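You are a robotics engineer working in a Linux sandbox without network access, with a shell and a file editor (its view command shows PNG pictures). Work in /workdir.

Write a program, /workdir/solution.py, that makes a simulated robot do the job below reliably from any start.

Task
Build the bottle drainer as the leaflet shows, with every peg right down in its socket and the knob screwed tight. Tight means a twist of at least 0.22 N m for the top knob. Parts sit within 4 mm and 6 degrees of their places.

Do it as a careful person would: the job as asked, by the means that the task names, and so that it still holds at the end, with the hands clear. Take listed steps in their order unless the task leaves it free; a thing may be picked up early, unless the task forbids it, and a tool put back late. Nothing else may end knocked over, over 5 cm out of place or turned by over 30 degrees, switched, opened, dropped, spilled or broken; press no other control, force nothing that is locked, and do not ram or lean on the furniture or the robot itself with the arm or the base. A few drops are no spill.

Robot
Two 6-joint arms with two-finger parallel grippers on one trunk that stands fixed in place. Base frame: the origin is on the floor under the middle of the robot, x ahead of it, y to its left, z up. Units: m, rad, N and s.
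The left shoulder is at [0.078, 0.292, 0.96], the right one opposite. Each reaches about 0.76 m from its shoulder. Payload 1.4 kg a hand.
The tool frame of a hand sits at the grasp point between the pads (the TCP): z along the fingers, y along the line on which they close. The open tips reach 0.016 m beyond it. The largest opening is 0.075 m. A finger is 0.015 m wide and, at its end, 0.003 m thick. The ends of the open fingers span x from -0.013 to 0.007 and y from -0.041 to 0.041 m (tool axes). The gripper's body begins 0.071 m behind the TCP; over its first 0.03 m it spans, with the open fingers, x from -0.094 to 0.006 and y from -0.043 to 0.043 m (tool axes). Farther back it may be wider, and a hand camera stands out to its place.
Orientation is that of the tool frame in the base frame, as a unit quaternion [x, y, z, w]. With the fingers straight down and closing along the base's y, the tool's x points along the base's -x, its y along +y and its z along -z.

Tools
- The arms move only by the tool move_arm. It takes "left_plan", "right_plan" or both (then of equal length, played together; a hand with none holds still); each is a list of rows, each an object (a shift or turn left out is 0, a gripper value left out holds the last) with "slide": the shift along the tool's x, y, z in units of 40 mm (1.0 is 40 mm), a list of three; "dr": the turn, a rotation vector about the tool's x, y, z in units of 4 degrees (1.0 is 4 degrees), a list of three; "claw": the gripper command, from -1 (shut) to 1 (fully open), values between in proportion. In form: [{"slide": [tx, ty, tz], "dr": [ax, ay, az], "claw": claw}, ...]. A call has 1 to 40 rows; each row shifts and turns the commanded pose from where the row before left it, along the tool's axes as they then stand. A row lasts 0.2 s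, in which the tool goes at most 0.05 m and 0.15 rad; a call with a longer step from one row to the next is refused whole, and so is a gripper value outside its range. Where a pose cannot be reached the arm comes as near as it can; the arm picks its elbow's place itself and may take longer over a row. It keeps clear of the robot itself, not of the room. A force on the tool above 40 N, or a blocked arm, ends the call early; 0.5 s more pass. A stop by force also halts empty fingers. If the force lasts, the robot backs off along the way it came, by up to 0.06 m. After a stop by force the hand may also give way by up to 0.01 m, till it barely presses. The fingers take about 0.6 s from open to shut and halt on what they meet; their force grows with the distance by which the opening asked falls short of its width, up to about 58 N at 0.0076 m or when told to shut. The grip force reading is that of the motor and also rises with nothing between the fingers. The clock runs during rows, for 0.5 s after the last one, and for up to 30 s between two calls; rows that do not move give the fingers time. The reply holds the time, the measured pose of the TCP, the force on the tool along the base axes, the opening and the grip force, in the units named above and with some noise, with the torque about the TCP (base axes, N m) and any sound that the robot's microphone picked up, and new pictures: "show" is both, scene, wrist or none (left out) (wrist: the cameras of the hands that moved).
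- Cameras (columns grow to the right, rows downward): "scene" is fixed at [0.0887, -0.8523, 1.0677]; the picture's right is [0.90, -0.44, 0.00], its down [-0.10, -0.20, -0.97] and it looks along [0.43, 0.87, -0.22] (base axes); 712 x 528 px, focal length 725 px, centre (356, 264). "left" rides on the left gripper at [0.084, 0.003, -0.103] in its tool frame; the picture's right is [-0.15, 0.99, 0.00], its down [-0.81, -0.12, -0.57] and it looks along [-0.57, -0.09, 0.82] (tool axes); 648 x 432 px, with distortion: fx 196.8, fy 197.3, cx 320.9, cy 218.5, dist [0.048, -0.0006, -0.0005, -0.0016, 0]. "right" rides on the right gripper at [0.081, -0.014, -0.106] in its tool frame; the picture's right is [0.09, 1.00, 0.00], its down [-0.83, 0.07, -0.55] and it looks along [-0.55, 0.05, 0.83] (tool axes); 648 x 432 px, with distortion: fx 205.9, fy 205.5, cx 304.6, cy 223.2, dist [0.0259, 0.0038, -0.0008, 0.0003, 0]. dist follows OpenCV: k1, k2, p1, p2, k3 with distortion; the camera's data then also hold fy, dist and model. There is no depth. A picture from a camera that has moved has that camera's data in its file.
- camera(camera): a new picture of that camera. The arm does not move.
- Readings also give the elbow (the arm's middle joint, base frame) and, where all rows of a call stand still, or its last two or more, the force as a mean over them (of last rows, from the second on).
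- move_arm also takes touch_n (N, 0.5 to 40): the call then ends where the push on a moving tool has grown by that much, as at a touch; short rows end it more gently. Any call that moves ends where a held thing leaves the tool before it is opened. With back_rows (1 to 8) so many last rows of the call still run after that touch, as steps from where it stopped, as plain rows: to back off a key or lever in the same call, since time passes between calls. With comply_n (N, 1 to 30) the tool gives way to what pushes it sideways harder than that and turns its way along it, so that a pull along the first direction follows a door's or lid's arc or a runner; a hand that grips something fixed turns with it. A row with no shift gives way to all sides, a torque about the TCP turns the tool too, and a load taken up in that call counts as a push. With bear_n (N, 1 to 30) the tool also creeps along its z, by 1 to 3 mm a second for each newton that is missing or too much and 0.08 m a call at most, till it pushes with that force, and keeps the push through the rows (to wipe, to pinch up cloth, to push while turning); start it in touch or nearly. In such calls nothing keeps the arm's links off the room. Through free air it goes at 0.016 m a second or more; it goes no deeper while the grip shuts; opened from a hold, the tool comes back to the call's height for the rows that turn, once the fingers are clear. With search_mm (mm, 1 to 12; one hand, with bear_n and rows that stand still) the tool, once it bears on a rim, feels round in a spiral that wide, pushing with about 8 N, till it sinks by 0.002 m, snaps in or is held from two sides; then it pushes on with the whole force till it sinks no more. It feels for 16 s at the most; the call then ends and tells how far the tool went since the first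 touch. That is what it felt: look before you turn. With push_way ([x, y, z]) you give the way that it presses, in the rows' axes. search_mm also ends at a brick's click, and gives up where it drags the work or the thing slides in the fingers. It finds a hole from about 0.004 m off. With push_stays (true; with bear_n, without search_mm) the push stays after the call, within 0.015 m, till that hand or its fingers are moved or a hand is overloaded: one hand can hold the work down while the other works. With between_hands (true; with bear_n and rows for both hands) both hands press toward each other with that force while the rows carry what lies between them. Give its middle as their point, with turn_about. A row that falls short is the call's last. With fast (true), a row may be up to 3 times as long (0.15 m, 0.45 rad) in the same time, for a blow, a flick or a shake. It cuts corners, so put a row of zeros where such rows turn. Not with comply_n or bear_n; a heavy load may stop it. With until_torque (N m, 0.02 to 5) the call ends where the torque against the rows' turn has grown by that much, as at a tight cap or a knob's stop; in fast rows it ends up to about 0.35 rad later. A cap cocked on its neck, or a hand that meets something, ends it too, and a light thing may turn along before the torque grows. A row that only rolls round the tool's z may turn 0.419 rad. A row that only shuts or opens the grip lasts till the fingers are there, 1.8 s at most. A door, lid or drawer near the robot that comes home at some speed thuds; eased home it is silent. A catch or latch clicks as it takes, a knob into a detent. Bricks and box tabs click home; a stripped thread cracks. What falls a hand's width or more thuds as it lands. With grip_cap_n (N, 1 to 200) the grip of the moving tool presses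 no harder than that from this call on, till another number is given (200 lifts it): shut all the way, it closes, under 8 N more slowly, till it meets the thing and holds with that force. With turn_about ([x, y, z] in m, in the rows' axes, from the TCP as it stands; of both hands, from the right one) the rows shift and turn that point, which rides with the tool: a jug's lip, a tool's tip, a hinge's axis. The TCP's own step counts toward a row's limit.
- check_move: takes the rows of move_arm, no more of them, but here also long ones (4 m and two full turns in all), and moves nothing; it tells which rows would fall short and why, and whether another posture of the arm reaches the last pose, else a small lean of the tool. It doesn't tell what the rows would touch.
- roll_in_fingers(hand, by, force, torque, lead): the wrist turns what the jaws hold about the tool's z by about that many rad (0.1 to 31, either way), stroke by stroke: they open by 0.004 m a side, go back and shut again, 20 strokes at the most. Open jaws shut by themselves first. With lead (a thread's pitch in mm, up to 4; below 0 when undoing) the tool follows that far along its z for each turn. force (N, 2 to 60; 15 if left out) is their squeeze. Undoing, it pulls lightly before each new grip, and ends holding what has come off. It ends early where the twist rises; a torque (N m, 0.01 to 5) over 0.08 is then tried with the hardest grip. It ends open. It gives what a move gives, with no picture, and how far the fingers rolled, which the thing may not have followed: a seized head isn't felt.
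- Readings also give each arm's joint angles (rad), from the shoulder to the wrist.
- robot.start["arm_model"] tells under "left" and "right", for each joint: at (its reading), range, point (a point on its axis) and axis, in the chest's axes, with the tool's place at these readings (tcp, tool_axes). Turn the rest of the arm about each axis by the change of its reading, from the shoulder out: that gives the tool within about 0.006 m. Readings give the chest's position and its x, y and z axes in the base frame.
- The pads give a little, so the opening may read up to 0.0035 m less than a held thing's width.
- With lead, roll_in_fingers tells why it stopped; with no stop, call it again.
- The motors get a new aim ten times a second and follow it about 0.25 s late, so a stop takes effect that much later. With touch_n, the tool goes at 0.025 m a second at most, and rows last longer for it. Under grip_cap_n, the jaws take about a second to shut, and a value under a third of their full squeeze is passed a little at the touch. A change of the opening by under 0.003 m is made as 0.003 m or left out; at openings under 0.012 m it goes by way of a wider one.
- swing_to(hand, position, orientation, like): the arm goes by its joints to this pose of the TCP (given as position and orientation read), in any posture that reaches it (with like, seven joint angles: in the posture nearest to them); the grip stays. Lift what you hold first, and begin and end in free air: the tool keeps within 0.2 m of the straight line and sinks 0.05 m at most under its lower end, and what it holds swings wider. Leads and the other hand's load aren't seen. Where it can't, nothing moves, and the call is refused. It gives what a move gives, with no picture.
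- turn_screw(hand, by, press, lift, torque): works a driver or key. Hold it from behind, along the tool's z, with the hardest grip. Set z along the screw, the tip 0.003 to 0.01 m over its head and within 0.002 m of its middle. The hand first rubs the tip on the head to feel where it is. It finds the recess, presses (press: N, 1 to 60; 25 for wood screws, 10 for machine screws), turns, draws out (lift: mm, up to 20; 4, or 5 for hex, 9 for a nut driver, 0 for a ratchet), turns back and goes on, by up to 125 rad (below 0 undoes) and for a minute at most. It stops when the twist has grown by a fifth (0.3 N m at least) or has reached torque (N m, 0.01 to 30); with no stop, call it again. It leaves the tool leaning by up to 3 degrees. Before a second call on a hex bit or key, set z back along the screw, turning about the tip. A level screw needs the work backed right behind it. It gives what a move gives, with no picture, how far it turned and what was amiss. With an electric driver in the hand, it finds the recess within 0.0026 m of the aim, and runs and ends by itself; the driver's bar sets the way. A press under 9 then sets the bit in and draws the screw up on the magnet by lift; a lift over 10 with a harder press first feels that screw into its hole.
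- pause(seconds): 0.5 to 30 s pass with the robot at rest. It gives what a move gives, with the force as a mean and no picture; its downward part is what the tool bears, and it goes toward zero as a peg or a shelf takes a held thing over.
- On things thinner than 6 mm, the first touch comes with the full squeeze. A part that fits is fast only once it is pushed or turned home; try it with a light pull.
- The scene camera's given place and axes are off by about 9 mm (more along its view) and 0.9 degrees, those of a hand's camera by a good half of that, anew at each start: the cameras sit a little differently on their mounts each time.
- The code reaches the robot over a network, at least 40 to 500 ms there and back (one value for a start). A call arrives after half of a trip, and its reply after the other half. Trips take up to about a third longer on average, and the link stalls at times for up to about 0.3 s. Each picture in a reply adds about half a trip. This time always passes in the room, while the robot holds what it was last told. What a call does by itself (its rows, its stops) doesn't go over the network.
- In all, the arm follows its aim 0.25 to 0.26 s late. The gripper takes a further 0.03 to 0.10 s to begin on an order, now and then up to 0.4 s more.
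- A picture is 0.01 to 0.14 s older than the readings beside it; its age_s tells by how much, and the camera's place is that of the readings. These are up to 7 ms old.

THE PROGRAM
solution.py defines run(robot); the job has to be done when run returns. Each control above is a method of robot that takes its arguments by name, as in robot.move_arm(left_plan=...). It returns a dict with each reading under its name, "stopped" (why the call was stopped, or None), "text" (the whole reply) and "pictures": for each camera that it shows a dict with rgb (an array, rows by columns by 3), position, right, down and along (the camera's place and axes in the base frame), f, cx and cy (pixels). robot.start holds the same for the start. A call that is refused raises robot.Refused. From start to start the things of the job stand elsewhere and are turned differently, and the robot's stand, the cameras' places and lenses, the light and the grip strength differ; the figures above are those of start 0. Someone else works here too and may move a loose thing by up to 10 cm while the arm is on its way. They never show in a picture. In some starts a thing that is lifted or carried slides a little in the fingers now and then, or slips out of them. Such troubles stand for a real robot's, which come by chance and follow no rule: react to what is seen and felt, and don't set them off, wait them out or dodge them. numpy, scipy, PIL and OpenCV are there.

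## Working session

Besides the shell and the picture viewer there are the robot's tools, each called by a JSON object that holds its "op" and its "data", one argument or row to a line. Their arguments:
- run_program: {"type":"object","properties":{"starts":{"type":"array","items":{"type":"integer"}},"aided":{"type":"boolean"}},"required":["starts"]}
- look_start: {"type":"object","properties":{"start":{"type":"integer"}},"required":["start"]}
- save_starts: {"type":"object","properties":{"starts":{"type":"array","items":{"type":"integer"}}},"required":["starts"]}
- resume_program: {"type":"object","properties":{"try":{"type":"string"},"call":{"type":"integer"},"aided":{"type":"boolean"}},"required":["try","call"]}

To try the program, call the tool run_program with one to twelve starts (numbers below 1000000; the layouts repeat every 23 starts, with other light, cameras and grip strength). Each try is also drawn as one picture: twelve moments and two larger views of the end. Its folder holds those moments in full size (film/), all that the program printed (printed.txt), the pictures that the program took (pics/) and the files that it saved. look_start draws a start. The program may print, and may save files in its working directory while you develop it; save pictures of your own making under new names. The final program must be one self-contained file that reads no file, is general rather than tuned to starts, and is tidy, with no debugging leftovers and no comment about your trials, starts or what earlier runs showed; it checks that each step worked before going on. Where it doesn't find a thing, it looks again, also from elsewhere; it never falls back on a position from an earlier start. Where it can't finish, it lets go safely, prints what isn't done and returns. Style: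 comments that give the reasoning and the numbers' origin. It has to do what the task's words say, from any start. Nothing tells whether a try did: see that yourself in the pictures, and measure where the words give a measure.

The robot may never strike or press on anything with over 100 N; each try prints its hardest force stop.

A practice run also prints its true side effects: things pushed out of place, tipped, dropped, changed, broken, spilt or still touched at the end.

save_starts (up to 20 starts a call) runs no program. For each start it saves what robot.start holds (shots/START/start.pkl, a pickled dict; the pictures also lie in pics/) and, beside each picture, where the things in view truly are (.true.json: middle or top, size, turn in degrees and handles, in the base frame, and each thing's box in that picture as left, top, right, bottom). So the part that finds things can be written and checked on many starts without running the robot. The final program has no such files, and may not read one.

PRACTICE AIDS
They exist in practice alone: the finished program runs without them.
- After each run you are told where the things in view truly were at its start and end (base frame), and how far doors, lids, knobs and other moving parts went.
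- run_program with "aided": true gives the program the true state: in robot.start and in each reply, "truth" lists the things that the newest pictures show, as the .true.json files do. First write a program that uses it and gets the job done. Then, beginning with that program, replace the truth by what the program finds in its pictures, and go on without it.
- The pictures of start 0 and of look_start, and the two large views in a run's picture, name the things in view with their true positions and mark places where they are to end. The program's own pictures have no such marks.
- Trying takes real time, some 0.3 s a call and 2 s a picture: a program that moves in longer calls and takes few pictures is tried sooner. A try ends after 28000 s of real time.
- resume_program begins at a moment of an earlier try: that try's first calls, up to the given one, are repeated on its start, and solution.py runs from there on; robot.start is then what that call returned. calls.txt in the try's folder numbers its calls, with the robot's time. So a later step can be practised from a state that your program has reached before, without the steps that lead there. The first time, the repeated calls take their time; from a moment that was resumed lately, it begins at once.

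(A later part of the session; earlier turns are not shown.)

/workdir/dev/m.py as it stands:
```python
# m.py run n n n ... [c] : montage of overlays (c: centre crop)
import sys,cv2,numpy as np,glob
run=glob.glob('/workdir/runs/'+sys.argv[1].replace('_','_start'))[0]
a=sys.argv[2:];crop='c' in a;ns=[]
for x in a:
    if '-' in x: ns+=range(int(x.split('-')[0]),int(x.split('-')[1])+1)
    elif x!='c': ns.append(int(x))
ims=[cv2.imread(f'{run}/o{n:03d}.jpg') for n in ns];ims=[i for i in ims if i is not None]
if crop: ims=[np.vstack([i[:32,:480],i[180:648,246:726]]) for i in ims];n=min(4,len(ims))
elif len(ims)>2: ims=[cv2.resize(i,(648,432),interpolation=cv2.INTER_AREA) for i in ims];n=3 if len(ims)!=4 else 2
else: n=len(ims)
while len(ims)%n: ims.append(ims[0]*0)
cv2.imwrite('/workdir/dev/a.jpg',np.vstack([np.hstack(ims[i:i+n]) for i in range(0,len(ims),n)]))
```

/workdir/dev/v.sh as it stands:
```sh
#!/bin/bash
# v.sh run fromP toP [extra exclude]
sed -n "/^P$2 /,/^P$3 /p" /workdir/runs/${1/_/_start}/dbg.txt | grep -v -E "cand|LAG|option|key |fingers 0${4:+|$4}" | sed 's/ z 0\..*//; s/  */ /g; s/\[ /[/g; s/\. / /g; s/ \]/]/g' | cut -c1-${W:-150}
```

```bash
cd /workdir/dev; ./v.sh 032_68 162 172 "near|push| in " | head -90; python m.py 032_68 162-170
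```

```text
P162 c695 t1372 left let_go<shove<plan [-0.3 -0.6 0.2] dis 0.72/1075 gre 0.69/369 red 0.72/587 spa 0.89/36 kno 0.62/17 rac 0.58/30 peg 0.82/84 peg 0.8
 turned 3 [0.519 0.046]
 vs truth dis [0.6 7.9 0.8] 6.2; gre [0.5 6.9 0.5] -0.2; red [0.3 8 0.5] -0.3; peg [0 7.4 0.1]; peg [0.7 7.7 0.5]; peg [0.7 7 0.7]; peg [-0.2 7.8 0.7]
 costs [np.float64(0.5), np.float64(0.3)] ('right', 20)
P163 c699 t1389 right confirm<grasp<take [-0.2 -0.6 -0.4] dis 0.72/575 gre 0.68/304 red 0.74/122 spa 0.86/22 rac 0.92/199 peg 0.84/55 peg 0.81/45 peg 
 second try 19 False [509.77 0.779] [139.116 0.979]
P164 c701 t1392 right confirm<close_in<grasp [-0.5 0 -0.2] dis 0.32/458 gre 0.22/257 red 0.09/66 spa 0.08/16 rac 0.62/217 peg 0.07/45 peg 0.09/50 peg 
P165 c704 t1399 right look_at<seek<track_down [0.1 -0.1 0.2] dis 0.69/855 gre 0.67/313 red 0.66/361 spa 0.82/19 kno 0.67/23 rac 0.78/96 rac 0.85/132 p
P166 c706 t1402 right look_at<seek<track_down [0 -0.4 -0.2] dis 0.65/109 gre 0.70/65 rac 0.33/14 rac 0.79/159 peg 0.80/10 peg 0.84/24
P167 c708 t1406 right look_at<seek<track_down [0 0.5 -0.1] dis 0.91/35 rac 0.73/155
 fallen 3 2.49 [0.449 -0.295 0.75] [0.296 0.955 0.01]
 fallen fit 0.66 62 [0.45 -0.298 0.75] [0.269 0.929 -0.033]
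 costs [np.float64(1.4), np.float64(1.3)] ('right', 50)
 second try 19 False [0 0.] [3 0.]
P168 c710 t1413 right confirm<grasp<take [-0 -0 0.] rac! 0.22/85 peg 0.39/92
 second try 19 True [36.662 0.41] [3 0.]
P169 c712 t1418 right confirm<close_in<grasp [2.5 2.3 0.8] rac! 0.22/93 peg 0.41/89
 at grasp [49.5 52.1 -30.1]
 second try 19 False [0 0.] [3 0.]
P170 c715 t1428 right confirm<close_in<grasp [-0 -0 0.] rac! 0.24/100 peg 0.39/101
 at grasp [38.9 50.2 -28.7]
 second try 19 False [66.68 0.53] [74.73 0.57]
P171 c718 t1436 right confirm<close_in<grasp [0.9 0.1 1] rac! 0.22/98 peg 0.53/125
 at grasp [1.5 0.2 4.4]
 second try 19 False [68.663 0.546] [74.414 0.568]
P172 c721 t1440 right confirm<close_in<grasp [0.1 0.1 0.1] rac! 0.21/102 peg 0.53/125
```

View /workdir/dev/a.jpg

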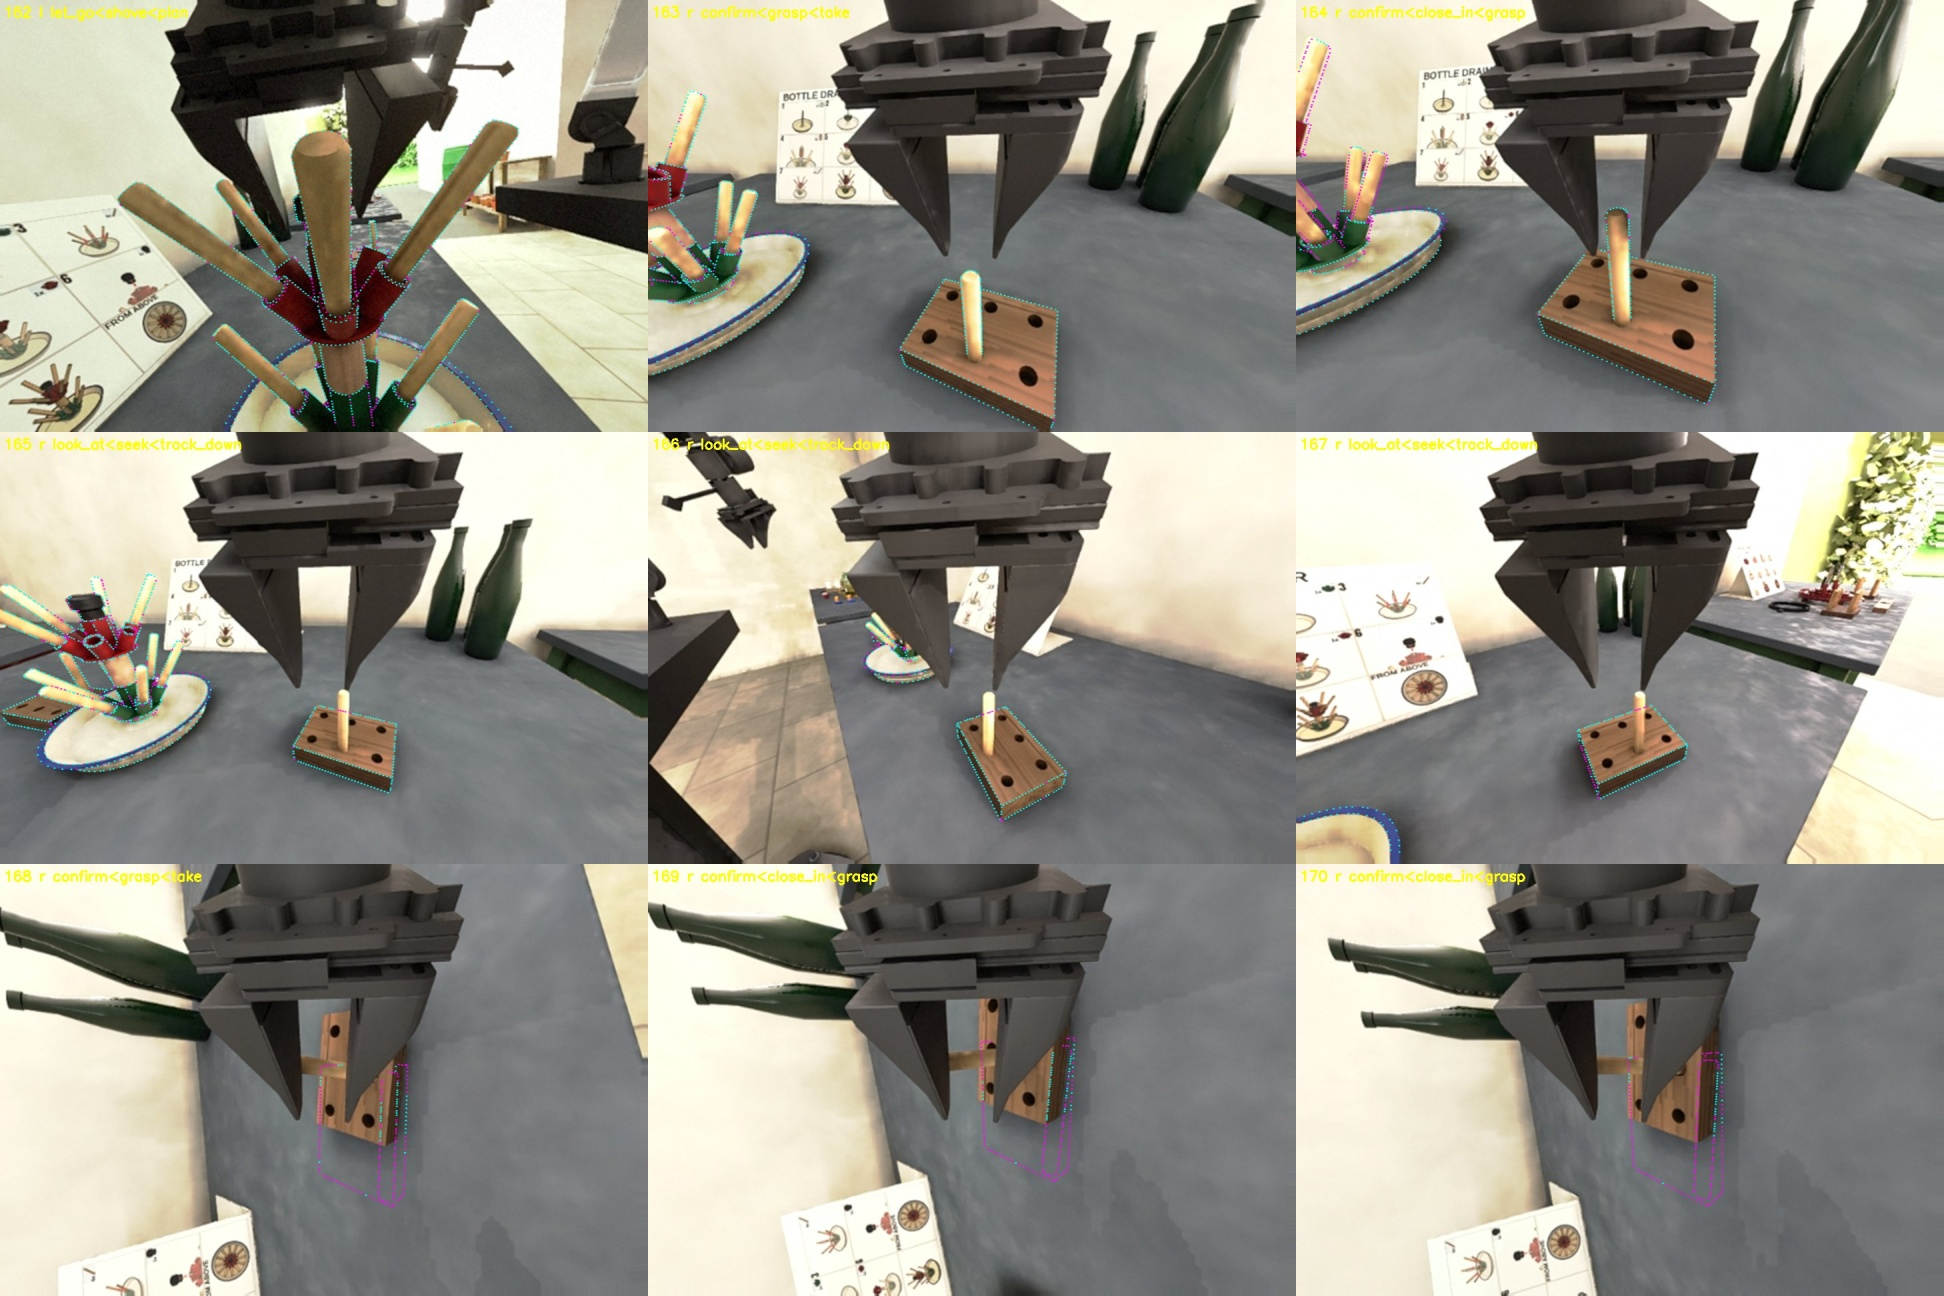

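```bash
cd /workdir/dev; W=400 ./v.sh 032_68 163 165 "near|push| in " | head; echo; W=300 ./v.sh 032_68 133 140 "near|push| in " | head -40; cat lib.py; cat x10.py; cat build.py; python m.py 032_68 135 164
```

```text
P163 c699 t1389 right confirm<grasp<take [-0.2 -0.6 -0.4] dis 0.72/575 gre 0.68/304 red 0.74/122 spa 0.86/22 rac 0.92/199 peg 0.84/55 peg 0.81/45 peg 0.73/41 peg 0.88/40
 second try 19 False [509.77 0.779] [139.116 0.979]
P164 c701 t1392 right confirm<close_in<grasp [-0.5 0 -0.2] dis 0.32/458 gre 0.22/257 red 0.09/66 spa 0.08/16 rac 0.62/217 peg 0.07/45 peg 0.09/50 peg 0.19/22 peg 0.24/36
P165 c704 t1399 right look_at<seek<track_down [0.1 -0.1 0.2] dis 0.69/855 gre 0.67/313 red 0.66/361 spa 0.82/19 kno 0.67/23 rac 0.78/96 rac 0.85/132 peg 0.80/54 peg 0.68/36 peg 0.72/33 peg 0.48/23 peg 0.81/25 peg 0.94/36 peg 0.90/42 peg 0.91/7 peg 0.86/27 peg 0.61/50

P133 c546 t1106 left confirm<close_in<grasp [0.2 -0.6 -0.5] dis 0.77/682 gre 0.82/250 red 0.71/323 spa 0.86/30 kno 0.75/42 rac 0.70/204 peg 0.92/19 peg 0.81/80 peg 0.79/86 peg 0.94/42
 at grasp [-0.7 1.3 0.9]
 shut 0.0333 0.0323
 swung [-1.1 0.1 3.3] [-0.02 0.27 0.51] 0.0333
 likeliest dish [288, 132, -10, -8, 205, 285, 284, 130, -10, -9, 259, 292, 292]
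P134 c551 t1115 left let_go<tighten<<lambda> [-0 0 -0.] dis 0.71/716 gre 0.80/272 red 0.62/333 spa 0.81/32 kno 0.55/41 peg 0.94/19 peg 0.87/79 peg 0.78/85 peg 0.81/46
 turned -113 [0.522 0.049]
 vs truth dis [-0.1 5.2 0.9] 2.4; gre [-0 5.2 0.6] 0.2; red [-0.1 5.3 0.6] 0.0; peg [0.8 5.3 0.3]; peg [-5.7 -15.5 0.1]; peg [-5.9 -12.8 0.3]; peg [-7.1 -14.6 0.2]; peg [-0.3 6 0.6]; peg [-8.3 -14.8 0.2]; peg [-0.1 5.3 0.5]; peg [1 5.2 0.9]; peg [0.4 5.8 0.6]; peg [0.5 5.8 0.6]; spa [0 5 0.8]
 knob 1 -0.2 0.51
done screw the knob tight 1120.0
 costs [np.float64(inf), np.float64(0.5), np.float64(0.1), np.float64(0.2), np.float64(0.8), np.float64(2.1)] ('left', 20)
 found rack [0.529 0.228] 0.86
P135 c554 t1125 left confirm<grasp<take [0 -1.3 -0.3] dis 0.70/1024 gre 0.67/465 red 0.70/323 spa 0.80/41 kno 0.62/50 rac 0.86/288 rac 0.62/11 peg 0.76/38 peg 0.87/28 peg 0.89/52 peg 0.73/68 peg 0.69/45 peg 0.80/36
 costs [np.float64(inf), np.float64(0.5), np.float64(0.1), np.float64(0.2), np.float64(0.8), np.float64(2.1)] ('left', 20)
P136 c556 t1129 left confirm<grasp<take [0 0 0.] dis 0.70/994 gre 0.67/462 red 0.70/293 spa 0.85/44 kno 0.64/43 rac 0.86/328 peg 0.78/32 peg 0.86/38 peg 0.80/25 peg 0.86/71 peg 0.70/45 peg 0.75/33
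P137 c558 t1132 left confirm<close_in<grasp [-0.3 0.9 -0.2] dis 0.71/924 gre 0.70/494 red 0.71/226 spa 0.85/53 rac 0.79/324 peg 0.74/27 peg 0.85/55 peg 0.76/58 peg 0.85/60 peg 0.87/58
 at grasp [1 2.7 -0.8]
 shut 0.0112 0.0126
P138 c561 t1137 left watch<lift<fetch [0.5 0.3 0.4] dis 0.70/1042 gre 0.67/470 red 0.70/309 spa 0.84/44 kno 0.61/51 rac 0.87/236 peg 0.78/30 peg 0.93/54 peg 0.84/36 peg 0.87/28 peg 0.76/79 peg 0.71/44 peg 0.79/37
 second try 1 False [50.843 0.931] [57.945 1.006]
P139 c563 t1141 left watch<enter<fill [0.3 0.5 0.1] dis 0.65/723 gre 0.67/385 red 0.61/235 spa 0.69/30 kno 0.43/22 rac 0.92/160 rac 0.74/192 peg 0.68/46 peg 0.74/54 peg 0.40/3 peg 0.79/50 peg 0.76/29 peg 0.84/45 peg 0.71/42
 second try 1 False [40.255 0.734] [46.71 0.796]
 at 30 [-0.4 0.1 31.5]
 tip -0.4
P140 c565 t1144 left watch<enter<fill [-0.4 -0.2 -0.2] dis 0.67/753 gre 0.69/411 red 0.62/234 spa 0.75/31 kno 0.43/23 rac 0.91/183 rac 0.76/199 peg 0.69/50 peg 0.78/54 peg 0.83/53 peg 0.79/33 peg 0.81/49 peg 0.80/46
import glob,sys,pickle,json,time
for f in sorted(glob.glob('/workdir/src/[0-9]*.py')): exec(compile(open(f).read(),f,'exec'))
from ld import *
np.set_printoptions(suppress=True,linewidth=200,precision=3)
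def truth(s):
    th={}
    for s2 in (s%23,s%23+23):
      for f in glob.glob(f'/workdir/shots/{s2}/pics/000_*.true.json'):
        for t in json.load(open(f))['things']: th.setdefault((t['name'],tuple(np.round(t['centre'][:2],3))),t)
      if len(th)>=16: break
    return list(th.values())
def layout(s):
    T=truth(s);d=[t for t in T if 'dish' in t['name']][0];sc=(d['size'][0]+d['size'][2])/.435;zt=d['foot_top_z'][0]
    L={}
    for t in T:
        n={'drip dish':'dish','wooden spacer':'spacer','top knob':'knob'}.get(t['name'],t['name'])
        if n in SHAPES: L[n]=pose(rot(EZ*t['yaw']*DEG),t['centre'][:2]+[zt])
    Q=np.array([t['centre'] for t in T if 'drainer peg' in t['name']])
    for sg in(1,-1):
        q=Q[Q[:,1]*sg>0][:,:2]
        u,s_,vt=np.linalg.svd(q-q.mean(0));L['rack%d'%sg]=pose(rot(EZ*np.arctan2(vt[1,1],vt[1,0])),[*q.mean(0),zt])
    return L,sc,zt
exec(open('/workdir/dev/dbg.py').read())
def truth(s):
    th={}
    for f in glob.glob(f'/workdir/shots/{s}/pics/000_*.true.json'):
        for t in json.load(open(f))['things']: th[(t['name'],tuple(t['centre']))]=t
    return list(th.values())
def rundir(r): return glob.glob('/workdir/runs/'+r.replace('_','_start'))[0]
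def state(r,name): return loads(open(sorted(glob.glob(rundir(r)+f'/s_{name}*.bin'))[0],'rb').read())
def picture(r,n):
    F=sorted(glob.glob(rundir(r)+'/pics/*.png'),key=lambda f:int(f.split('/')[-1].split('_')[0]));f=F[n+2 if any('scene' in f for f in F[:3]) else n-1];p=json.load(open(f[:-3]+'json'));p['rgb']=cv2.imread(f)[:,:,::-1];return p

def records(r,name):
    f=open(rundir(r)+'/'+name+'.pkl','rb');L=[]
    try:
        while 1: L.append(pickle.load(f))
    except EOFError: return L

class End(BaseException): pass
class Replay:
    "gives the recorded replies of a run from a call on (the run must have begun at call 0)"
    class Refused(Exception): pass
    def __init__(s,r,call,last=10**6):
        s.r,s.C,s.i,s.last=r,records(r,'calls'),call,last;DBG.update(save=False,states=False,calls=call)
        DBG['shots']=sum(n=='camera' for n,_ in s.C[:call+1]);DBG['n']=DBG['shots']+10*(call>20)
    def __getattr__(s,n):
        def call(**kw):
            s.i+=1
            if s.i>=min(len(s.C),s.last) or s.C[s.i][0]!=n: raise End(s.i,n)
            x=dict(s.C[s.i][1]);DBG['calls']=s.i
            if x.get('truth'): DBG['truth']=x['truth']
            if n=='camera': DBG['shots']+=1;x['pictures']={kw['camera']:picture(s.r,DBG['shots'])}
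            return x
        return call
def replay(r,call,last=10**6):
    c=state(r,'%03d'%call);R=Replay(r,call,last)
    for a in c.arms: a.robot=R
    return c
def run(robot):
    c=loads(STATE,Spy(robot));S=c.scene
    def drop(arm,t):
        log(1,'DROP',t.name,t.middle);arm.jaws(arm.hand.gap+5*MM);arm.bear(0);t.fall();arm.way_out=LIFTS[-1]@arm.hand.pose();c.back_off(arm)
    for k,how in enumerate(('lift','lift','mid','seat','lift','spacer','knob')):
      try:
        free=[s for s in c.sockets[S.green] if not s.part]
        if how in ('spacer','knob'):
            t=getattr(S,how);(o,)=c.options([t],[c.stack[t]])
            if not o.arm: continue
            c.take(o.arm,t,o.grip);c.lift(o.arm,t);drop(o.arm,t);continue
        things=[t for t in c.loose('peg') if t.parent is S.racks[k%2]]
        o=min(c.options(things,free),key=lambda o:o.cost);c.take(o.arm,o.thing,o.grip);c.lift(o.arm,o.thing)
        if how!='lift':
            arm,thing,seat=o.arm,o.thing,o.seat
            space = Space(c.scene, arm, c.opening(thing.name), [thing], alone=True)
            way=WAYS[seat.costs(space, inv(thing.in_parent())[None])[0].argmin()]-WAYS[0]
            path=Space(S,arm).route(arm.hand.solve(seat.hand(thing,30*MM,way)))
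            arm.play(path[:len(path)//3] if how=='mid' else path)
        drop(o.arm,o.thing)
      except Trouble as e: log(0,'trouble',e);c.recover()
    keep(c,'dropped')
    for t in S.things:
        if t.fell_at is not None:
            p=np.r_[t.fell_at[:2],c.table.height]
            for aside in (0,40):
                with contextlib.suppress(Trouble): c.look_at(c.nearest(p)[0],p,0.26,20*DEG,aside*DEG);keep(c,'v%d'%DBG['shots'])
# build.py final | build.py dev [experiment.py] [state.bin]
import sys,glob,re,base64
src=''.join(open(f).read().rstrip('\n')+'\n\n\n' for f in sorted(glob.glob('/workdir/src/[0-9]*.py'))).rstrip('\n')+'\n'
if sys.argv[1]=='final':
    src=''.join(l for l in src.splitlines(True) if not re.match(r'\s*(log|trace|keep|compare)\(',l) and not l.rstrip().endswith('# dev'))
else:
    src+='\n\n'+open('/workdir/dev/dbg.py').read()
    if len(sys.argv)>3: src+='\nSTATE=base64.b64decode(%r)\n'%base64.b64encode(open(sys.argv[3],'rb').read())
    if len(sys.argv)>2: src+='\n\n'+open(sys.argv[2]).read()
compile(src,'solution.py','exec')
open('/workdir/solution.py','w').write(src)
print(len(src.splitlines()),'lines')
```

View /workdir/dev/a.jpg

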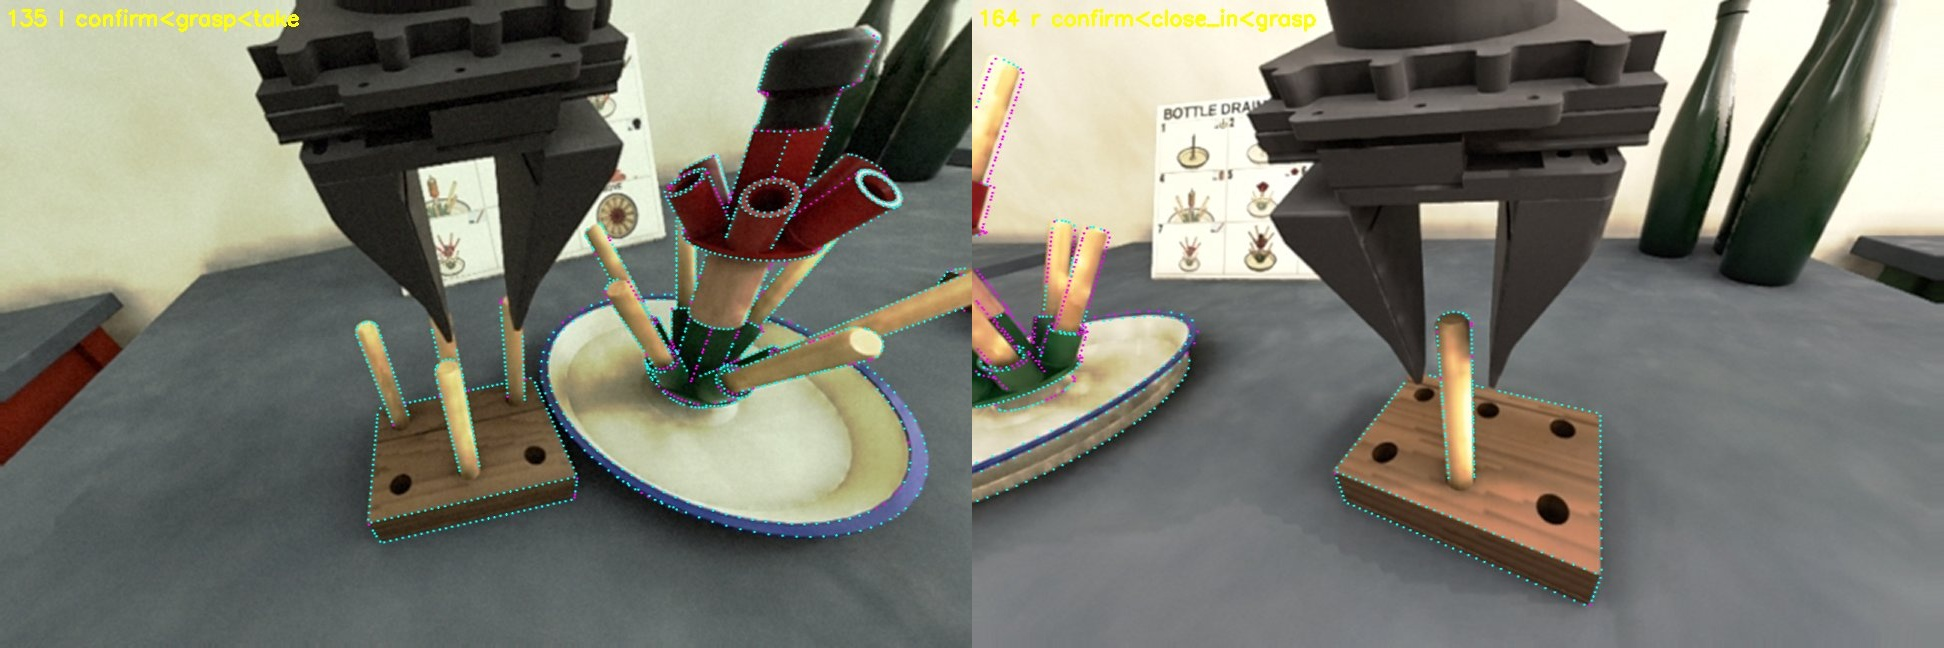

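```bash
cd /workdir; cat src/40_view.py src/55_bodies.py
```

```text
# ---------------------------------------------------------------- fitting shapes to pictures

class Belief:
    """All that the cameras measure (arm errors, table, scale, poses), as one Gaussian."""

    def __init__(self):
        self.x, self.P = np.zeros(0), np.zeros((0, 0))

    def add(self, sigma, mean=0.0):
        at = slice(len(self.x), len(self.x) + len(sigma))
        self.x = np.r_[self.x, np.zeros(len(sigma)) + mean]
        self.P = block_diag(self.P, np.diag(np.square(sigma)))
        return at

    def forget(self, at, keep=0.0):
        self.x[at] *= keep
        self.P[at] *= keep
        self.P[:, at] *= keep

    def loosen(self, at, spread):
        self.P[at, at] += spread @ spread.T

    def tie(self, index, source, factor):
        """Lets one unknown go along with another."""
        self.P[index] += factor * self.P[source]
        self.P[:, index] += factor * self.P[:, source]

    def measure(self, H, value, noise):
        """A Kalman update that discounts a value far from what was expected."""
        S, miss = H @ self.P @ H.T + noise, value - H @ self.x
        gain = self.P @ H.T @ inv(S) / max(1, miss @ inv(S) @ miss / (4 * len(miss)))
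        self.x, self.P = self.x + gain @ miss, self.P - gain @ H @ self.P

    def save(self):
        return self.x.copy(), self.P.copy()

    def restore(self, saved):
        self.x, self.P = saved[0].copy(), saved[1].copy()


def sample(image, px):
    if not px.size:
        return np.zeros(px.shape[:-1] + image.shape[2:], image.dtype)
    flat = px.reshape(len(px), -1, 2).astype(np.float32)
    out = cv2.remap(image, flat, None, cv2.INTER_LINEAR)
    return out.reshape(px.shape[:-1] + image.shape[2:])


class View:
    """A picture freed of lens distortion, with its colour gradients."""

    def __init__(self, picture, camera):
        rgb = np.ascontiguousarray(picture['rgb'], np.uint8)
        self.camera, self.size = camera, np.array(rgb.shape[1::-1])
        self.f, self.centre = picture['f'], np.array([picture['cx'], picture['cy']])
        ideal = np.array([[self.f, 0, self.centre[0]], [0, self.f, self.centre[1]], [0, 0, 1]])
        lens = ideal.copy()
        lens[1, 1] = picture.get('fy', self.f)
        source = cv2.initUndistortRectifyMap(lens, np.array(picture.get('dist', np.zeros(5)), float),
                                             None, ideal, tuple(self.size), cv2.CV_32FC2)[0]
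        self.rgb = cv2.remap(rgb, source, None, cv2.INTER_CUBIC, borderMode=cv2.BORDER_REPLICATE)
        self.valid = np.all((source > 2) & (source < self.size - 3), axis=2)
        self.smooth = cv2.GaussianBlur(self.rgb.astype(np.float32), (0, 0), 0.6)
        self.gx = cv2.Scharr(self.smooth, -1, 1, 0) / 32
        self.gy = cv2.Scharr(self.smooth, -1, 0, 1) / 32
        self.grain = max(0.8, float(np.percentile(norm(self.gx[::3, ::3]), 45)))
        self.fields, self.report = {}, {}

    def project(self, X):
        return self.centre + self.f * X[..., :2] / np.maximum(X[..., 2:], 1e-3)

    def inside(self, px):
        ok = np.all((px > 2) & (px < self.size - 3), axis=-1)
        at = np.where(ok[..., None], px, 0).astype(int)
        return ok & self.valid[at[..., 1], at[..., 0]]

    def agreement(self, px, normal, blur):
        """How well the picture's edges at these pixels run across these normals: -1 to 1."""
        if blur not in self.fields:
            xx, yy, xy = ((a * b).sum(2) for a, b in
                          ((self.gx, self.gx), (self.gy, self.gy), (self.gx, self.gy)))
            field = np.dstack([xx - yy, 2 * xy]) / (xx + yy + (4 * self.grain) ** 2)[..., None]
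            self.fields[blur] = cv2.GaussianBlur(field, (0, 0), blur) * self.valid[..., None]
        nx, ny = normal[..., 0], normal[..., 1]
        found = sample(self.fields[blur], px)
        return found[..., 0] * (nx * nx - ny * ny) + found[..., 1] * 2 * nx * ny

    def edges_near(self, px, normal, dark, reach):
        """The picture's edges across each point: their offsets in pixels and how clear they are."""
        offsets = np.arange(-reach - 1, reach + 1.1, 0.5)
        at = np.clip(px[:, None] + offsets[:, None] * normal[:, None], 1, self.size - 2)
        gx, gy = sample(self.gx, at), sample(self.gy, at)
        nx, ny = normal.T[:, :, None, None]
        slope = gx * nx + gy * ny
        across, along = norm(slope), norm(gx * ny - gy * nx)[:, 1:-1]
        a, b, c = across[:, :-2], across[:, 1:-1], across[:, 2:]
        peak = (b > a) & (b >= c) & (~dark[:, None] | (slope.sum(2)[:, 1:-1] > 0))
        clarity = peak * b ** 2 / (b ** 2 + 4 * along ** 2 + (2.5 * self.grain) ** 2)
        # A weak ripple beside a strong edge is that edge's halo or shadow.
        clarity *= np.minimum(1, 2 * b / (cv2.dilate(b, np.ones((1, 11), np.uint8)) + 1e-6))
        return offsets[1:-1] + 0.25 * peak * (c - a) / np.maximum(2 * b - a - c, 1e-6), clarity


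class Outline:
    """The edge points that some bodies should show in a view, and how each moves with its body."""

    def __init__(self, view, bodies, hiders):
        to_camera = inv(view.camera.pose())
        poses = [to_camera @ body.pose() for body in bodies]
        solids = {h: h.shape.placed(to_camera @ h.pose(), h.halo) for h in [*hiders, *bodies]}
        columns, self.whole = [], np.zeros(len(bodies))
        for k, (body, T) in enumerate(zip(bodies, poses)):
            X, tangent, out, tag, facing = body.shape.edges(inv(T)[:3, 3])
            X = apply(T, X)
            px = view.project(X)
            step = view.project(X + body.shape.spacing * tangent @ T[:3, :3].T) - px
            # Points less than three pixels apart share their blur and count for less.
            weight = np.minimum(norm(step) / 3, 1)
            self.whole[k] = weight[facing].sum()
            i = np.flatnonzero(facing & (X[:, 2] > 0.02) & view.inside(px))
            # Its own solids are shrunk, or they would hide the points that lie on them.
            i = i[~hidden(X[i], merge({**solids, body: body.shape.placed(T, -0.4 * MM)}.values()))]
            normal = unit(step[i] @ [[0, 1], [-1, 0]])
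            outward = view.project(X[i] + MM * out[i] @ T[:3, :3].T) - px[i]
            normal *= np.where((normal * outward).sum(1) < 0, -1, 1)[:, None]
            columns.append((X[i], px[i], normal, weight[i], tag[i] == DARK, np.full(len(i), k)))
        X, self.px, self.normal, self.weight, self.dark, self.owner = map(np.concatenate, zip(*columns))
        # Each body has seven unknowns: a twist about the camera, and how far blur swells its outline.
        n = len(X)
        by_shift = np.concatenate([np.tile(view.f * np.eye(2), (n, 1, 1)),
                                   (view.centre - self.px)[..., None]], axis=2) / X[:, 2, None, None]
        flow = np.zeros((n, 2, len(bodies), 7))
        flow[np.arange(n), :, self.owner] = np.concatenate(
            [by_shift, np.cross(X[:, None], by_shift), self.normal[..., None]], axis=2)
        self.flow = flow.reshape(n, 2, 7 * len(bodies))
        self.across = np.einsum('nij,ni->nj', self.flow, self.normal)
        self.seen = self.total(1)

    def total(self, values):
        return np.bincount(self.owner, self.weight * values, len(self.whole))


class Fit:
    """Corrects the belief until the bodies' edges lie on the picture's (a robust Kalman update).

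    Afterwards seen tells how much edge each body should show and support how much of it is there.
    """

    NOISE = 0.7     # pixels; wider than the scatter of an edge, since neighbours err together
    SLOP = np.r_[mm(0.15, 0.15, 0.3), 0.0006, 0.0006, 0.0006, 0.25]     # errors shared by a whole body

    def __init__(self, belief, view, bodies, hiders, span=35):
        prior, slop = belief.x.copy(), np.tile(self.SLOP, len(bodies)) ** 2
        self.bodies, self.hits = bodies, np.zeros(len(bodies))
        own = np.zeros(len(slop))
        for reach in (None, 5, 3, 2):
            line = Outline(view, bodies, hiders)
            if line.seen.sum() < 3:
                belief.x = prior
                break
            H = self.coupling(view.camera, bodies)
            S = H @ belief.P @ H.T + np.diag(slop)
            if reach is None:
                belief.x = prior + belief.P @ H.T @ np.linalg.solve(S, self.scan(view, line, S, span))
                continue
            offsets, clarity = view.edges_near(line.px, line.normal, line.dark, reach)
            mean, twists = H @ (prior - belief.x), own
            for spread in np.array([0.6, 0.5, 0.4, 0.35, 0.35]) * reach:
                found, trust = self.match(offsets, clarity, line.across @ twists, spread)
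                JW = line.across.T * line.weight * trust / max(self.NOISE, 0.5 * spread) ** 2
                information = JW @ line.across
                gain = inv(np.eye(len(S)) + information @ S)
                pull = gain @ (JW @ (found - line.across @ mean))
                twists = mean + S @ pull
            belief.x, own = prior + belief.P @ H.T @ pull, slop * pull
        else:
            P = belief.P - belief.P @ H.T @ gain @ information @ H @ belief.P
            belief.P = (P + P.T) / 2
            self.hits = line.total(self.match(offsets, clarity, line.across @ twists, 0.8)[1])
        self.seen, self.whole = line.seen, line.whole
        self.support = self.hits / np.maximum(self.seen, 4)
        self.score = self.hits.sum() / max(self.seen.sum(), 4)

    @staticmethod
    def coupling(camera, bodies):
        """How each body's twist about the camera depends on the belief."""
        T = camera.pose()
        # A change of scale about the camera itself doesn't show, so only its shift is left.
        A = np.vstack([np.c_[adjoint(inv(T)), np.r_[T[:3, 3] @ T[:3, :3], 0, 0, 0]], np.zeros(7)])
        motion = camera.motion()
        return np.vstack([A @ (body.motion() - motion) for body in bodies])

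    @staticmethod
    def match(offsets, clarity, expected, spread):
        trust = clarity * np.exp(-0.5 * ((offsets - expected[:, None]) / spread) ** 2)
        best = np.arange(len(trust)), trust.argmax(1)
        return offsets[best], trust[best]

    @staticmethod
    def scan(view, line, S, span):
        """Tries a grid over the least certain ways in which the outline can move; gives the best twists."""
        i = np.searchsorted(np.cumsum(line.weight), (np.arange(200) + 0.5) / 200 * line.weight.sum())
        root = np.linalg.cholesky(S)
        modes = root @ np.linalg.svd(line.across[i] @ root, full_matrices=False)[2][:4].T
        flow = line.flow[i] @ modes
        sigma = np.percentile(np.abs(line.across[i] @ modes), 85, axis=0) + 1e-6
        step = 2.0
        while np.prod(1 + 2 * (np.minimum(3 * sigma, span) // step)) > 9000:
            step += 0.5
        grid = np.array(list(itertools.product(*(np.arange(-k, k + 1) for k in np.minimum(3 * sigma, span) // step))))
        grid *= step / sigma
        if len(grid) == 1:
            return np.zeros(len(S))
        px = line.px[i] + (grid @ flow.reshape(-1, 4).T).reshape(len(grid), -1, 2)
        score = view.agreement(px, line.normal[i], 0.6 * step).mean(1) - 0.002 * norm(grid) ** 2
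        return modes @ grid[score.argmax()]


# ---------------------------------------------------------------- what the belief describes
# Each body has pose(), and motion(): how that pose depends on the belief, as seven rows (shift at
# the base's origin, turn, change of scale about that origin).

class Table:
    name = 'table'

    def __init__(self, belief):
        # First guesses only (a usual table, parts of nominal size); the pictures give both.
        self.belief, self.at, self.scale_at = belief, belief.add([0.025], 0.72), belief.add([0.05], 1.0)

    @property
    def height(self):
        return self.belief.x[self.at][0]

    @property
    def scale(self):
        return self.belief.x[self.scale_at][0]

    def pose(self):
        return shift(self.height * EZ)

    def motion(self):
        M = np.zeros((7, len(self.belief.x)))
        M[2, self.at] = 1
        return M


def spread(across, along, tilt, yaw):
    """Standard deviations of a pose: mm across and along z, degrees of tilt and about z."""
    return np.r_[mm(across, across, along), np.array([tilt, tilt, yaw]) * DEG]


class Thing:
    """A part that stands on the table, sits on another part or is held by a hand: its parent."""

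    halo = 0.5 * MM

    def __init__(self, table, name):
        self.table, self.belief, self.name, self.shape = table, table.belief, name, SHAPES[name]
        self.at, self.parent, self.local = self.belief.add(np.zeros(6)), None, np.eye(4)
        self.lost = False       # a picture has shown that it isn't where it is believed to be
        self.fell_at = None     # where it was when it fell, if it has fallen

    def put(self, parent, local, sigma, pivot=None):
        self.parent, self.local = parent, local
        self.belief.forget(self.at)
        self.loosen(sigma, pivot)

    def loosen(self, sigma, pivot=None):
        """Adds doubt, in the parent's axes; the turns are about the pivot, or about its own foot."""
        arm = np.zeros(3) if pivot is None else pivot - self.in_parent()[:3, 3]
        self.belief.loosen(self.at, adjoint(shift(arm)) * sigma)

    def fall(self):
        """Gives it up for lost. Where it was thought to lie tells less than where it first fell."""
        self.fell_at, self.parent = self.fell_at if self.lying else self.middle, None

    def flip(self):
        """Takes the other end of a lying rod to be its foot."""
        length = RODS[self.name][1] * (self.table.scale if self.parent is self.table else 1)
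        self.put(self.parent, self.in_parent() @ pose(rot(np.pi * EY), length * EZ), spread(2, 2, 1, 2))

    @property
    def middle(self):
        return apply(self.pose(), self.shape.balls[:, :3].mean(0))

    @property
    def lying(self):
        return self.base is self.table and self.parent.name in ('table', 'dish') and self.local[2, 2] < 0.9

    def face(self, yaw, sigma):
        """Sets its turn about the parent's z anew."""
        self.local = pose(rot(yaw * EZ), self.local[:3, 3])
        self.belief.forget(self.at.stop - 1)
        self.loosen(np.r_[np.zeros(5), sigma])

    def pass_to(self, parent):
        """Gives it a new parent where it is, keeping what is known of its pose."""
        T, before = self.pose(), self.motion()
        self.parent, self.local = parent, rigid(inv(parent.pose()) @ T)
        self.belief.x[self.at] = 0
        after = self.motion()
        own, after[:, self.at] = after[:6, self.at].copy(), 0
        A, P = np.linalg.solve(own, (before - after)[:6]), self.belief.P
        P[self.at] = A @ P
        P[:, self.at] = P @ A.T

    @property
    def base(self):
        """The table or the hand that bears it in the end; None while it isn't found."""
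        return self.parent.base if isinstance(self.parent, Thing) else self.parent

    def rides_on(self, other):
        return self is other or isinstance(self.parent, Thing) and self.parent.rides_on(other)

    def in_parent(self):
        x = self.belief.x[self.at]
        return pose(rot(x[3:]) @ self.local[:3, :3], self.local[:3, 3] + x[:3])

    def pose(self):
        T = self.parent.pose() @ self.in_parent()
        return T if isinstance(self.parent, Thing) else T @ zoom(self.table.scale)

    def motion(self):
        M, foot = self.parent.motion(), self.pose()[:3, 3]
        M[:6, self.at] = adjoint(pose(rigid(self.parent.pose())[:3, :3], foot))
        if not isinstance(self.parent, Thing):
            M[:, self.table.scale_at.start] = np.r_[-foot, 0, 0, 0, 1] / self.table.scale
        return M


class Hand:
    """Where a hand truly is: its motors' angles plus the errors that the pictures reveal.

    The sizes of these errors come from fitting this model to pictures taken in many postures.
    """

    FLEX = np.array([0, 0.86, 0.4, 5.5, 14, 0]) * 1e-3      # rad per N m of the arm's own weight
    PLAY = np.array([2.4, 0.7, 0.2, 0.3, 0.7, 0.8]) * 1e-3  # rad that a link trails its motor
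    WOBBLE = np.array([0.8, 1.0, 1.0, 1.8, 1.8, 1.8]) * 1e-3    # what is left, changing with the posture
    MOST = 0.15     # rad: the amendment grows as the elbow straightens, and is cut short at this size
    halo = 1.5 * MM

    def __init__(self, belief, side):
        self.belief, self.side = belief, side
        self.offsets, self.wobble = belief.add([0.035, 0.008, 0.009, 0.045, 0.022, 0.04]), belief.add(self.WOBBLE)
        # The readings are amended as if the arm's base stood elsewhere, such that in spite of the
        # joints' offsets the TCP is about right while the hand points down.
        self.footing = belief.add([0.002, 0.003, 0.002, 0.004, 0.007, 0.005], [0, 0, 0, 0, -0.021, 0])
        for part, joint, lever in ((0, 2, 0.24), (0, 3, 0.24), (2, 3, -0.044), (5, 0, -side), (5, 4, 0.33 * side)):
            belief.tie(self.footing.start + part, self.offsets.start + joint, lever)
        self.motors, self.drive, self.gap = np.zeros(6), np.zeros(6), OPEN
        self.sag, self.known = np.zeros(6), (None, None, None)

    def moved(self, motors, drive, torques=0.0):
        """Takes new motor angles, the way (-1 to 1) in which each leans on its link, and what it exerts."""
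        keep = 0.97 * np.exp(-np.abs(motors - self.motors).sum() / 0.8)
        self.belief.forget(self.wobble, keep)
        self.belief.loosen(self.wobble, np.diag(self.WOBBLE) * np.sqrt(1 - keep ** 2))
        self.motors, self.drive, self.sag = motors, drive, self.flex(motors, torques)

    def loosen(self):
        self.belief.loosen(self.wobble, np.diag(6 * self.WOBBLE))

    def flex(self, q, torques):
        return self.FLEX * (weight_torques(self.side, frames(self.side, q)) - torques)

    @property
    def shape(self):
        return hand_shape(int(round(self.gap / MM)))

    def amendment(self, motors):
        """The joints' step that stands in for the displaced base, the share of it that is made, and its map."""
        F, at = frames(self.side, motors), shift(shoulder(self.side))
        footing, inverse = self.belief.x[self.footing], damped_inverse(jacobian(self.side, F))
        move = (at @ nudge(footing) @ inv(at) @ F[6] - F[6])[..., :3, 3:]
        step = (inverse[..., :3] @ move)[..., 0] + inverse[..., 3:] @ footing[3:]
        return step, np.minimum(1, self.MOST / np.abs(step).max(-1, keepdims=True)), inverse

    def motors_for(self, q, rounds=8):
        motors = bare = q - self.belief.x[self.offsets] - self.belief.x[self.wobble]
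        for _ in range(rounds):
            step, share, _ = self.amendment(np.nan_to_num(motors))
            motors = bare - share * step
        return motors

    def posture(self):
        """The links' true angles and poses."""
        x = self.belief.x
        bare = self.motors + x[self.offsets] + x[self.wobble] + self.sag - self.PLAY * self.drive
        key = bare.tobytes() + x[self.footing].tobytes()
        if self.known[0] != key:
            step, share, _ = self.amendment(self.motors)
            self.known = key, bare + share * step, frames(self.side, bare + share * step)
        return self.known[1:]

    @property
    def q(self):
        return self.posture()[0]

    def pose(self, link=6):
        return self.posture()[1][link]

    def solve(self, T):
        return ik(self.side, T)

    def leeway(self, q):
        return np.minimum(leeway(self.motors_for(q - self.sag, 2)), leeway(q) + 0.02)

    def motion(self):
        step, share, inverse = self.amendment(self.motors)
        rate, k = inverse @ adjoint(shift(shoulder(self.side) - self.pose()[:3, 3])), np.abs(step).argmax()
        M = np.zeros((7, len(self.belief.x)))
        M[:6, self.offsets] = M[:6, self.wobble] = screws(self.side, self.posture()[1])
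        M[:6, self.footing] = M[:6, self.offsets] @ (share * (rate - (share < 1) * np.outer(step / step[k], rate[k])))
        return M


class Limb:
    """A shape that rides on a link of an arm."""

    halo = 0.0

    def __init__(self, hand, link, shape):
        self.hand, self.link, self.shape, self.motion = hand, link, shape, hand.motion

    def pose(self):
        return self.hand.pose(self.link)


class Camera:
    """A hand's camera; it sits some millimetres (most along its view) and half a degree off its stated place."""

    def __init__(self, hand, picture):
        self.hand, self.at = hand, hand.belief.add(spread(3.5, 6, 0.35, 0.35))
        axes = Rotation.from_matrix(np.array([picture[k] for k in ('right', 'down', 'along')]).T)
        self.mount = inv(fk(hand.side, hand.motors)) @ pose(axes.as_matrix(), picture['position'])
        # Its housing, a cube of 24 mm behind the lens, and the bar that carries it from the gripper's motor.
        root, housing = mm(-14, 0, -110), apply(self.mount, mm(0, 0, -12))
        corners = np.array(list(itertools.product((-1, 1), repeat=3))) @ self.mount[:3, :3].T
        self.shape = Shape()
        self.shape.solid(housing + 16 * MM * corners)
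        self.shape.solid([p + mm(0, y, z) for p in (root, housing) for y in (-9, 9) for z in (-9, 9)])
        self.shape.beads(root, housing, 9 * MM)
        for corner in housing + 7 * MM * corners:
            self.shape.beads(corner, corner, 9 * MM)

    def pose(self):
        return self.hand.pose() @ self.mount @ nudge(self.hand.belief.x[self.at])

    def motion(self):
        M = self.hand.motion()
        M[:6, self.at] = adjoint(self.pose())
        return M

    def calibrate(self, views):
        """Finds how it sits from the open fingers' outline, starting from several distances to them."""
        belief, fingers = self.hand.belief, [Limb(self.hand, 6, finger_outline(OPEN))]
        prior, trials = belief.save(), []
        for k, along in enumerate(np.arange(-20, 21, 2) * MM):
            belief.restore(prior)
            belief.x[self.at] = np.r_[along * EZ, 0, 0, 0]
            Fit(belief, views[k % len(views)], fingers, [])
            belief.P = prior[1].copy()
            trials.append((np.mean([Fit(belief, view, fingers, [], 0).score for view in views]), belief.save()))
        log(1, '   fingers', [round(t[0], 2) for t in trials])
        belief.restore(max(trials, key=lambda trial: trial[0])[1])
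```

```bash
cd /workdir; for s in 54 55 56 58 59 60 61 63 66 67 68; do echo "== $s"; awk '/done fit the knob/{f=1} /done screw/{f=0} f' runs/032_start$s/dbg.txt | grep -E "turned|knob [0-9]|TROUBLE" | grep -v "^P" | awk '/turned/{t=$2;p=$3" "$4} /knob [0-9]/{ if ($4>0.2) printf "%s:%s tw %s turn %s %s | ", $2,$3,$4,t,p} /TROUBLE/{printf "T "}'; echo; done; grep -h "pulled" runs/03[12]*/dbg.txt | tr '\n' ';'
```

```text
== 54
fit:the tw knob turn   | 15:0.3 tw 0.79 turn -59 [ 0.46 | 
== 55
fit:the tw knob turn   | 20:-0.1 tw 0.42 turn -11 [ 0.486 | 21:-0.0 tw 0.38 turn -114 [ 0.483 | T 1:0.1 tw 0.57 turn -115 [ 0.479 | 
== 56
fit:the tw knob turn   | 15:1.0 tw 0.41 turn -60 [ 0.453 | T 1:0.5 tw 0.75 turn -33 [ 0.446 | 
== 58
fit:the tw knob turn   | 24:0.2 tw 0.8 turn -33 [0.547 0.012] | 
== 59
fit:the tw knob turn   | 27:0.2 tw 0.64 turn -22 [ 0.598 | 
== 60
fit:the tw knob turn   | 17:0.1 tw 0.32 turn -5 [0.48 0.068] | 18:0.2 tw 0.42 turn -55 [0.486 0.073] | T 1:0.2 tw 0.42 turn -116 [0.496 0.081] | T 1:0.1 tw 0.43 turn -55 [0.505 0.088] | T 1:-0.9 tw 0.95 turn 7 [0.508 0.094] | 
== 61
fit:the tw knob turn   | 26:-0.2 tw 0.55 turn -26 [0.543 0.007] | 
== 63
fit:the tw knob turn   | 26:0.4 tw 0.84 turn -44 [ 0.52 | 
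== 66
fit:the tw knob turn   | 28:0.6 tw 0.66 turn -31 [ 0.522 | 
== 67
fit:the tw knob turn   | 24:0.2 tw 0.58 turn -30 [ 0.591 | 
== 68
fit:the tw knob turn   | 21:0.1 tw 0.48 turn -88 [ 0.512 | T 1:0.1 tw 0.5 turn -114 [ 0.508 | T 1:0.1 tw 0.49 turn -80 [ 0.503 | T 1:0.2 tw 0.44 turn -55 [0.499 0.013] | T 1:0.2 tw 0.41 turn -114 [0.494 0.029] | T 1:-0.4 tw 0.5 turn -113 [0.507 0.039] | T 1:-0.2 tw 0.51 turn -113 [0.522 0.049] | 
   pulled -0.7 [-0.8 -0.5 -3. ];   pulled -0.1 [ 1.3 -1.7 -6.7];   pulled -1.0 [-4.6 -0.4 -3.9];   pulled -0.4 [-2.5 -1.9 -6. ];   pulled -0.1 [-3.3  2.1 -4. ];   pulled 0.4 [ 0.4 -3.2 -5.7];   pulled -1.0 [-1.3 -0.5 -7.5];   pulled -0.5 [-3.5 -3.5 -3.9];   pulled -0.7 [-0.1 -2.5 -5.6];   pulled -0.1 [-2.8 -3.2 -4.6];   pulled 7.9 [-0.5  0.9 -1.6];   pulled 0.1 [-0.1 -0.7 -8.7];   pulled -0.6 [-3.2  1.4 -4.3];   pulled -0.7 [ 4.2  0.6 -8.1];   pulled -0.2 [-2.  -0.3 -3.2];   pulled 0.1 [ 0.3 -1.  -6.7];   pulled 1.0 [  1.5  -2.8 -10.5];   pulled -0.2 [-3.7  0.2 -6.6];   pulled 0.7 [-1.5 -1.4 -1. ];   pulled 0.2 [ 0.2 -2.2 -5.4];   pulled -0.2 [-2.3 -4.1 -4.7];   pulled 1.2 [-1.2 -2.9 -7.6];   pulled 0.8 [ 0.6 -0.3 -5.1];
```

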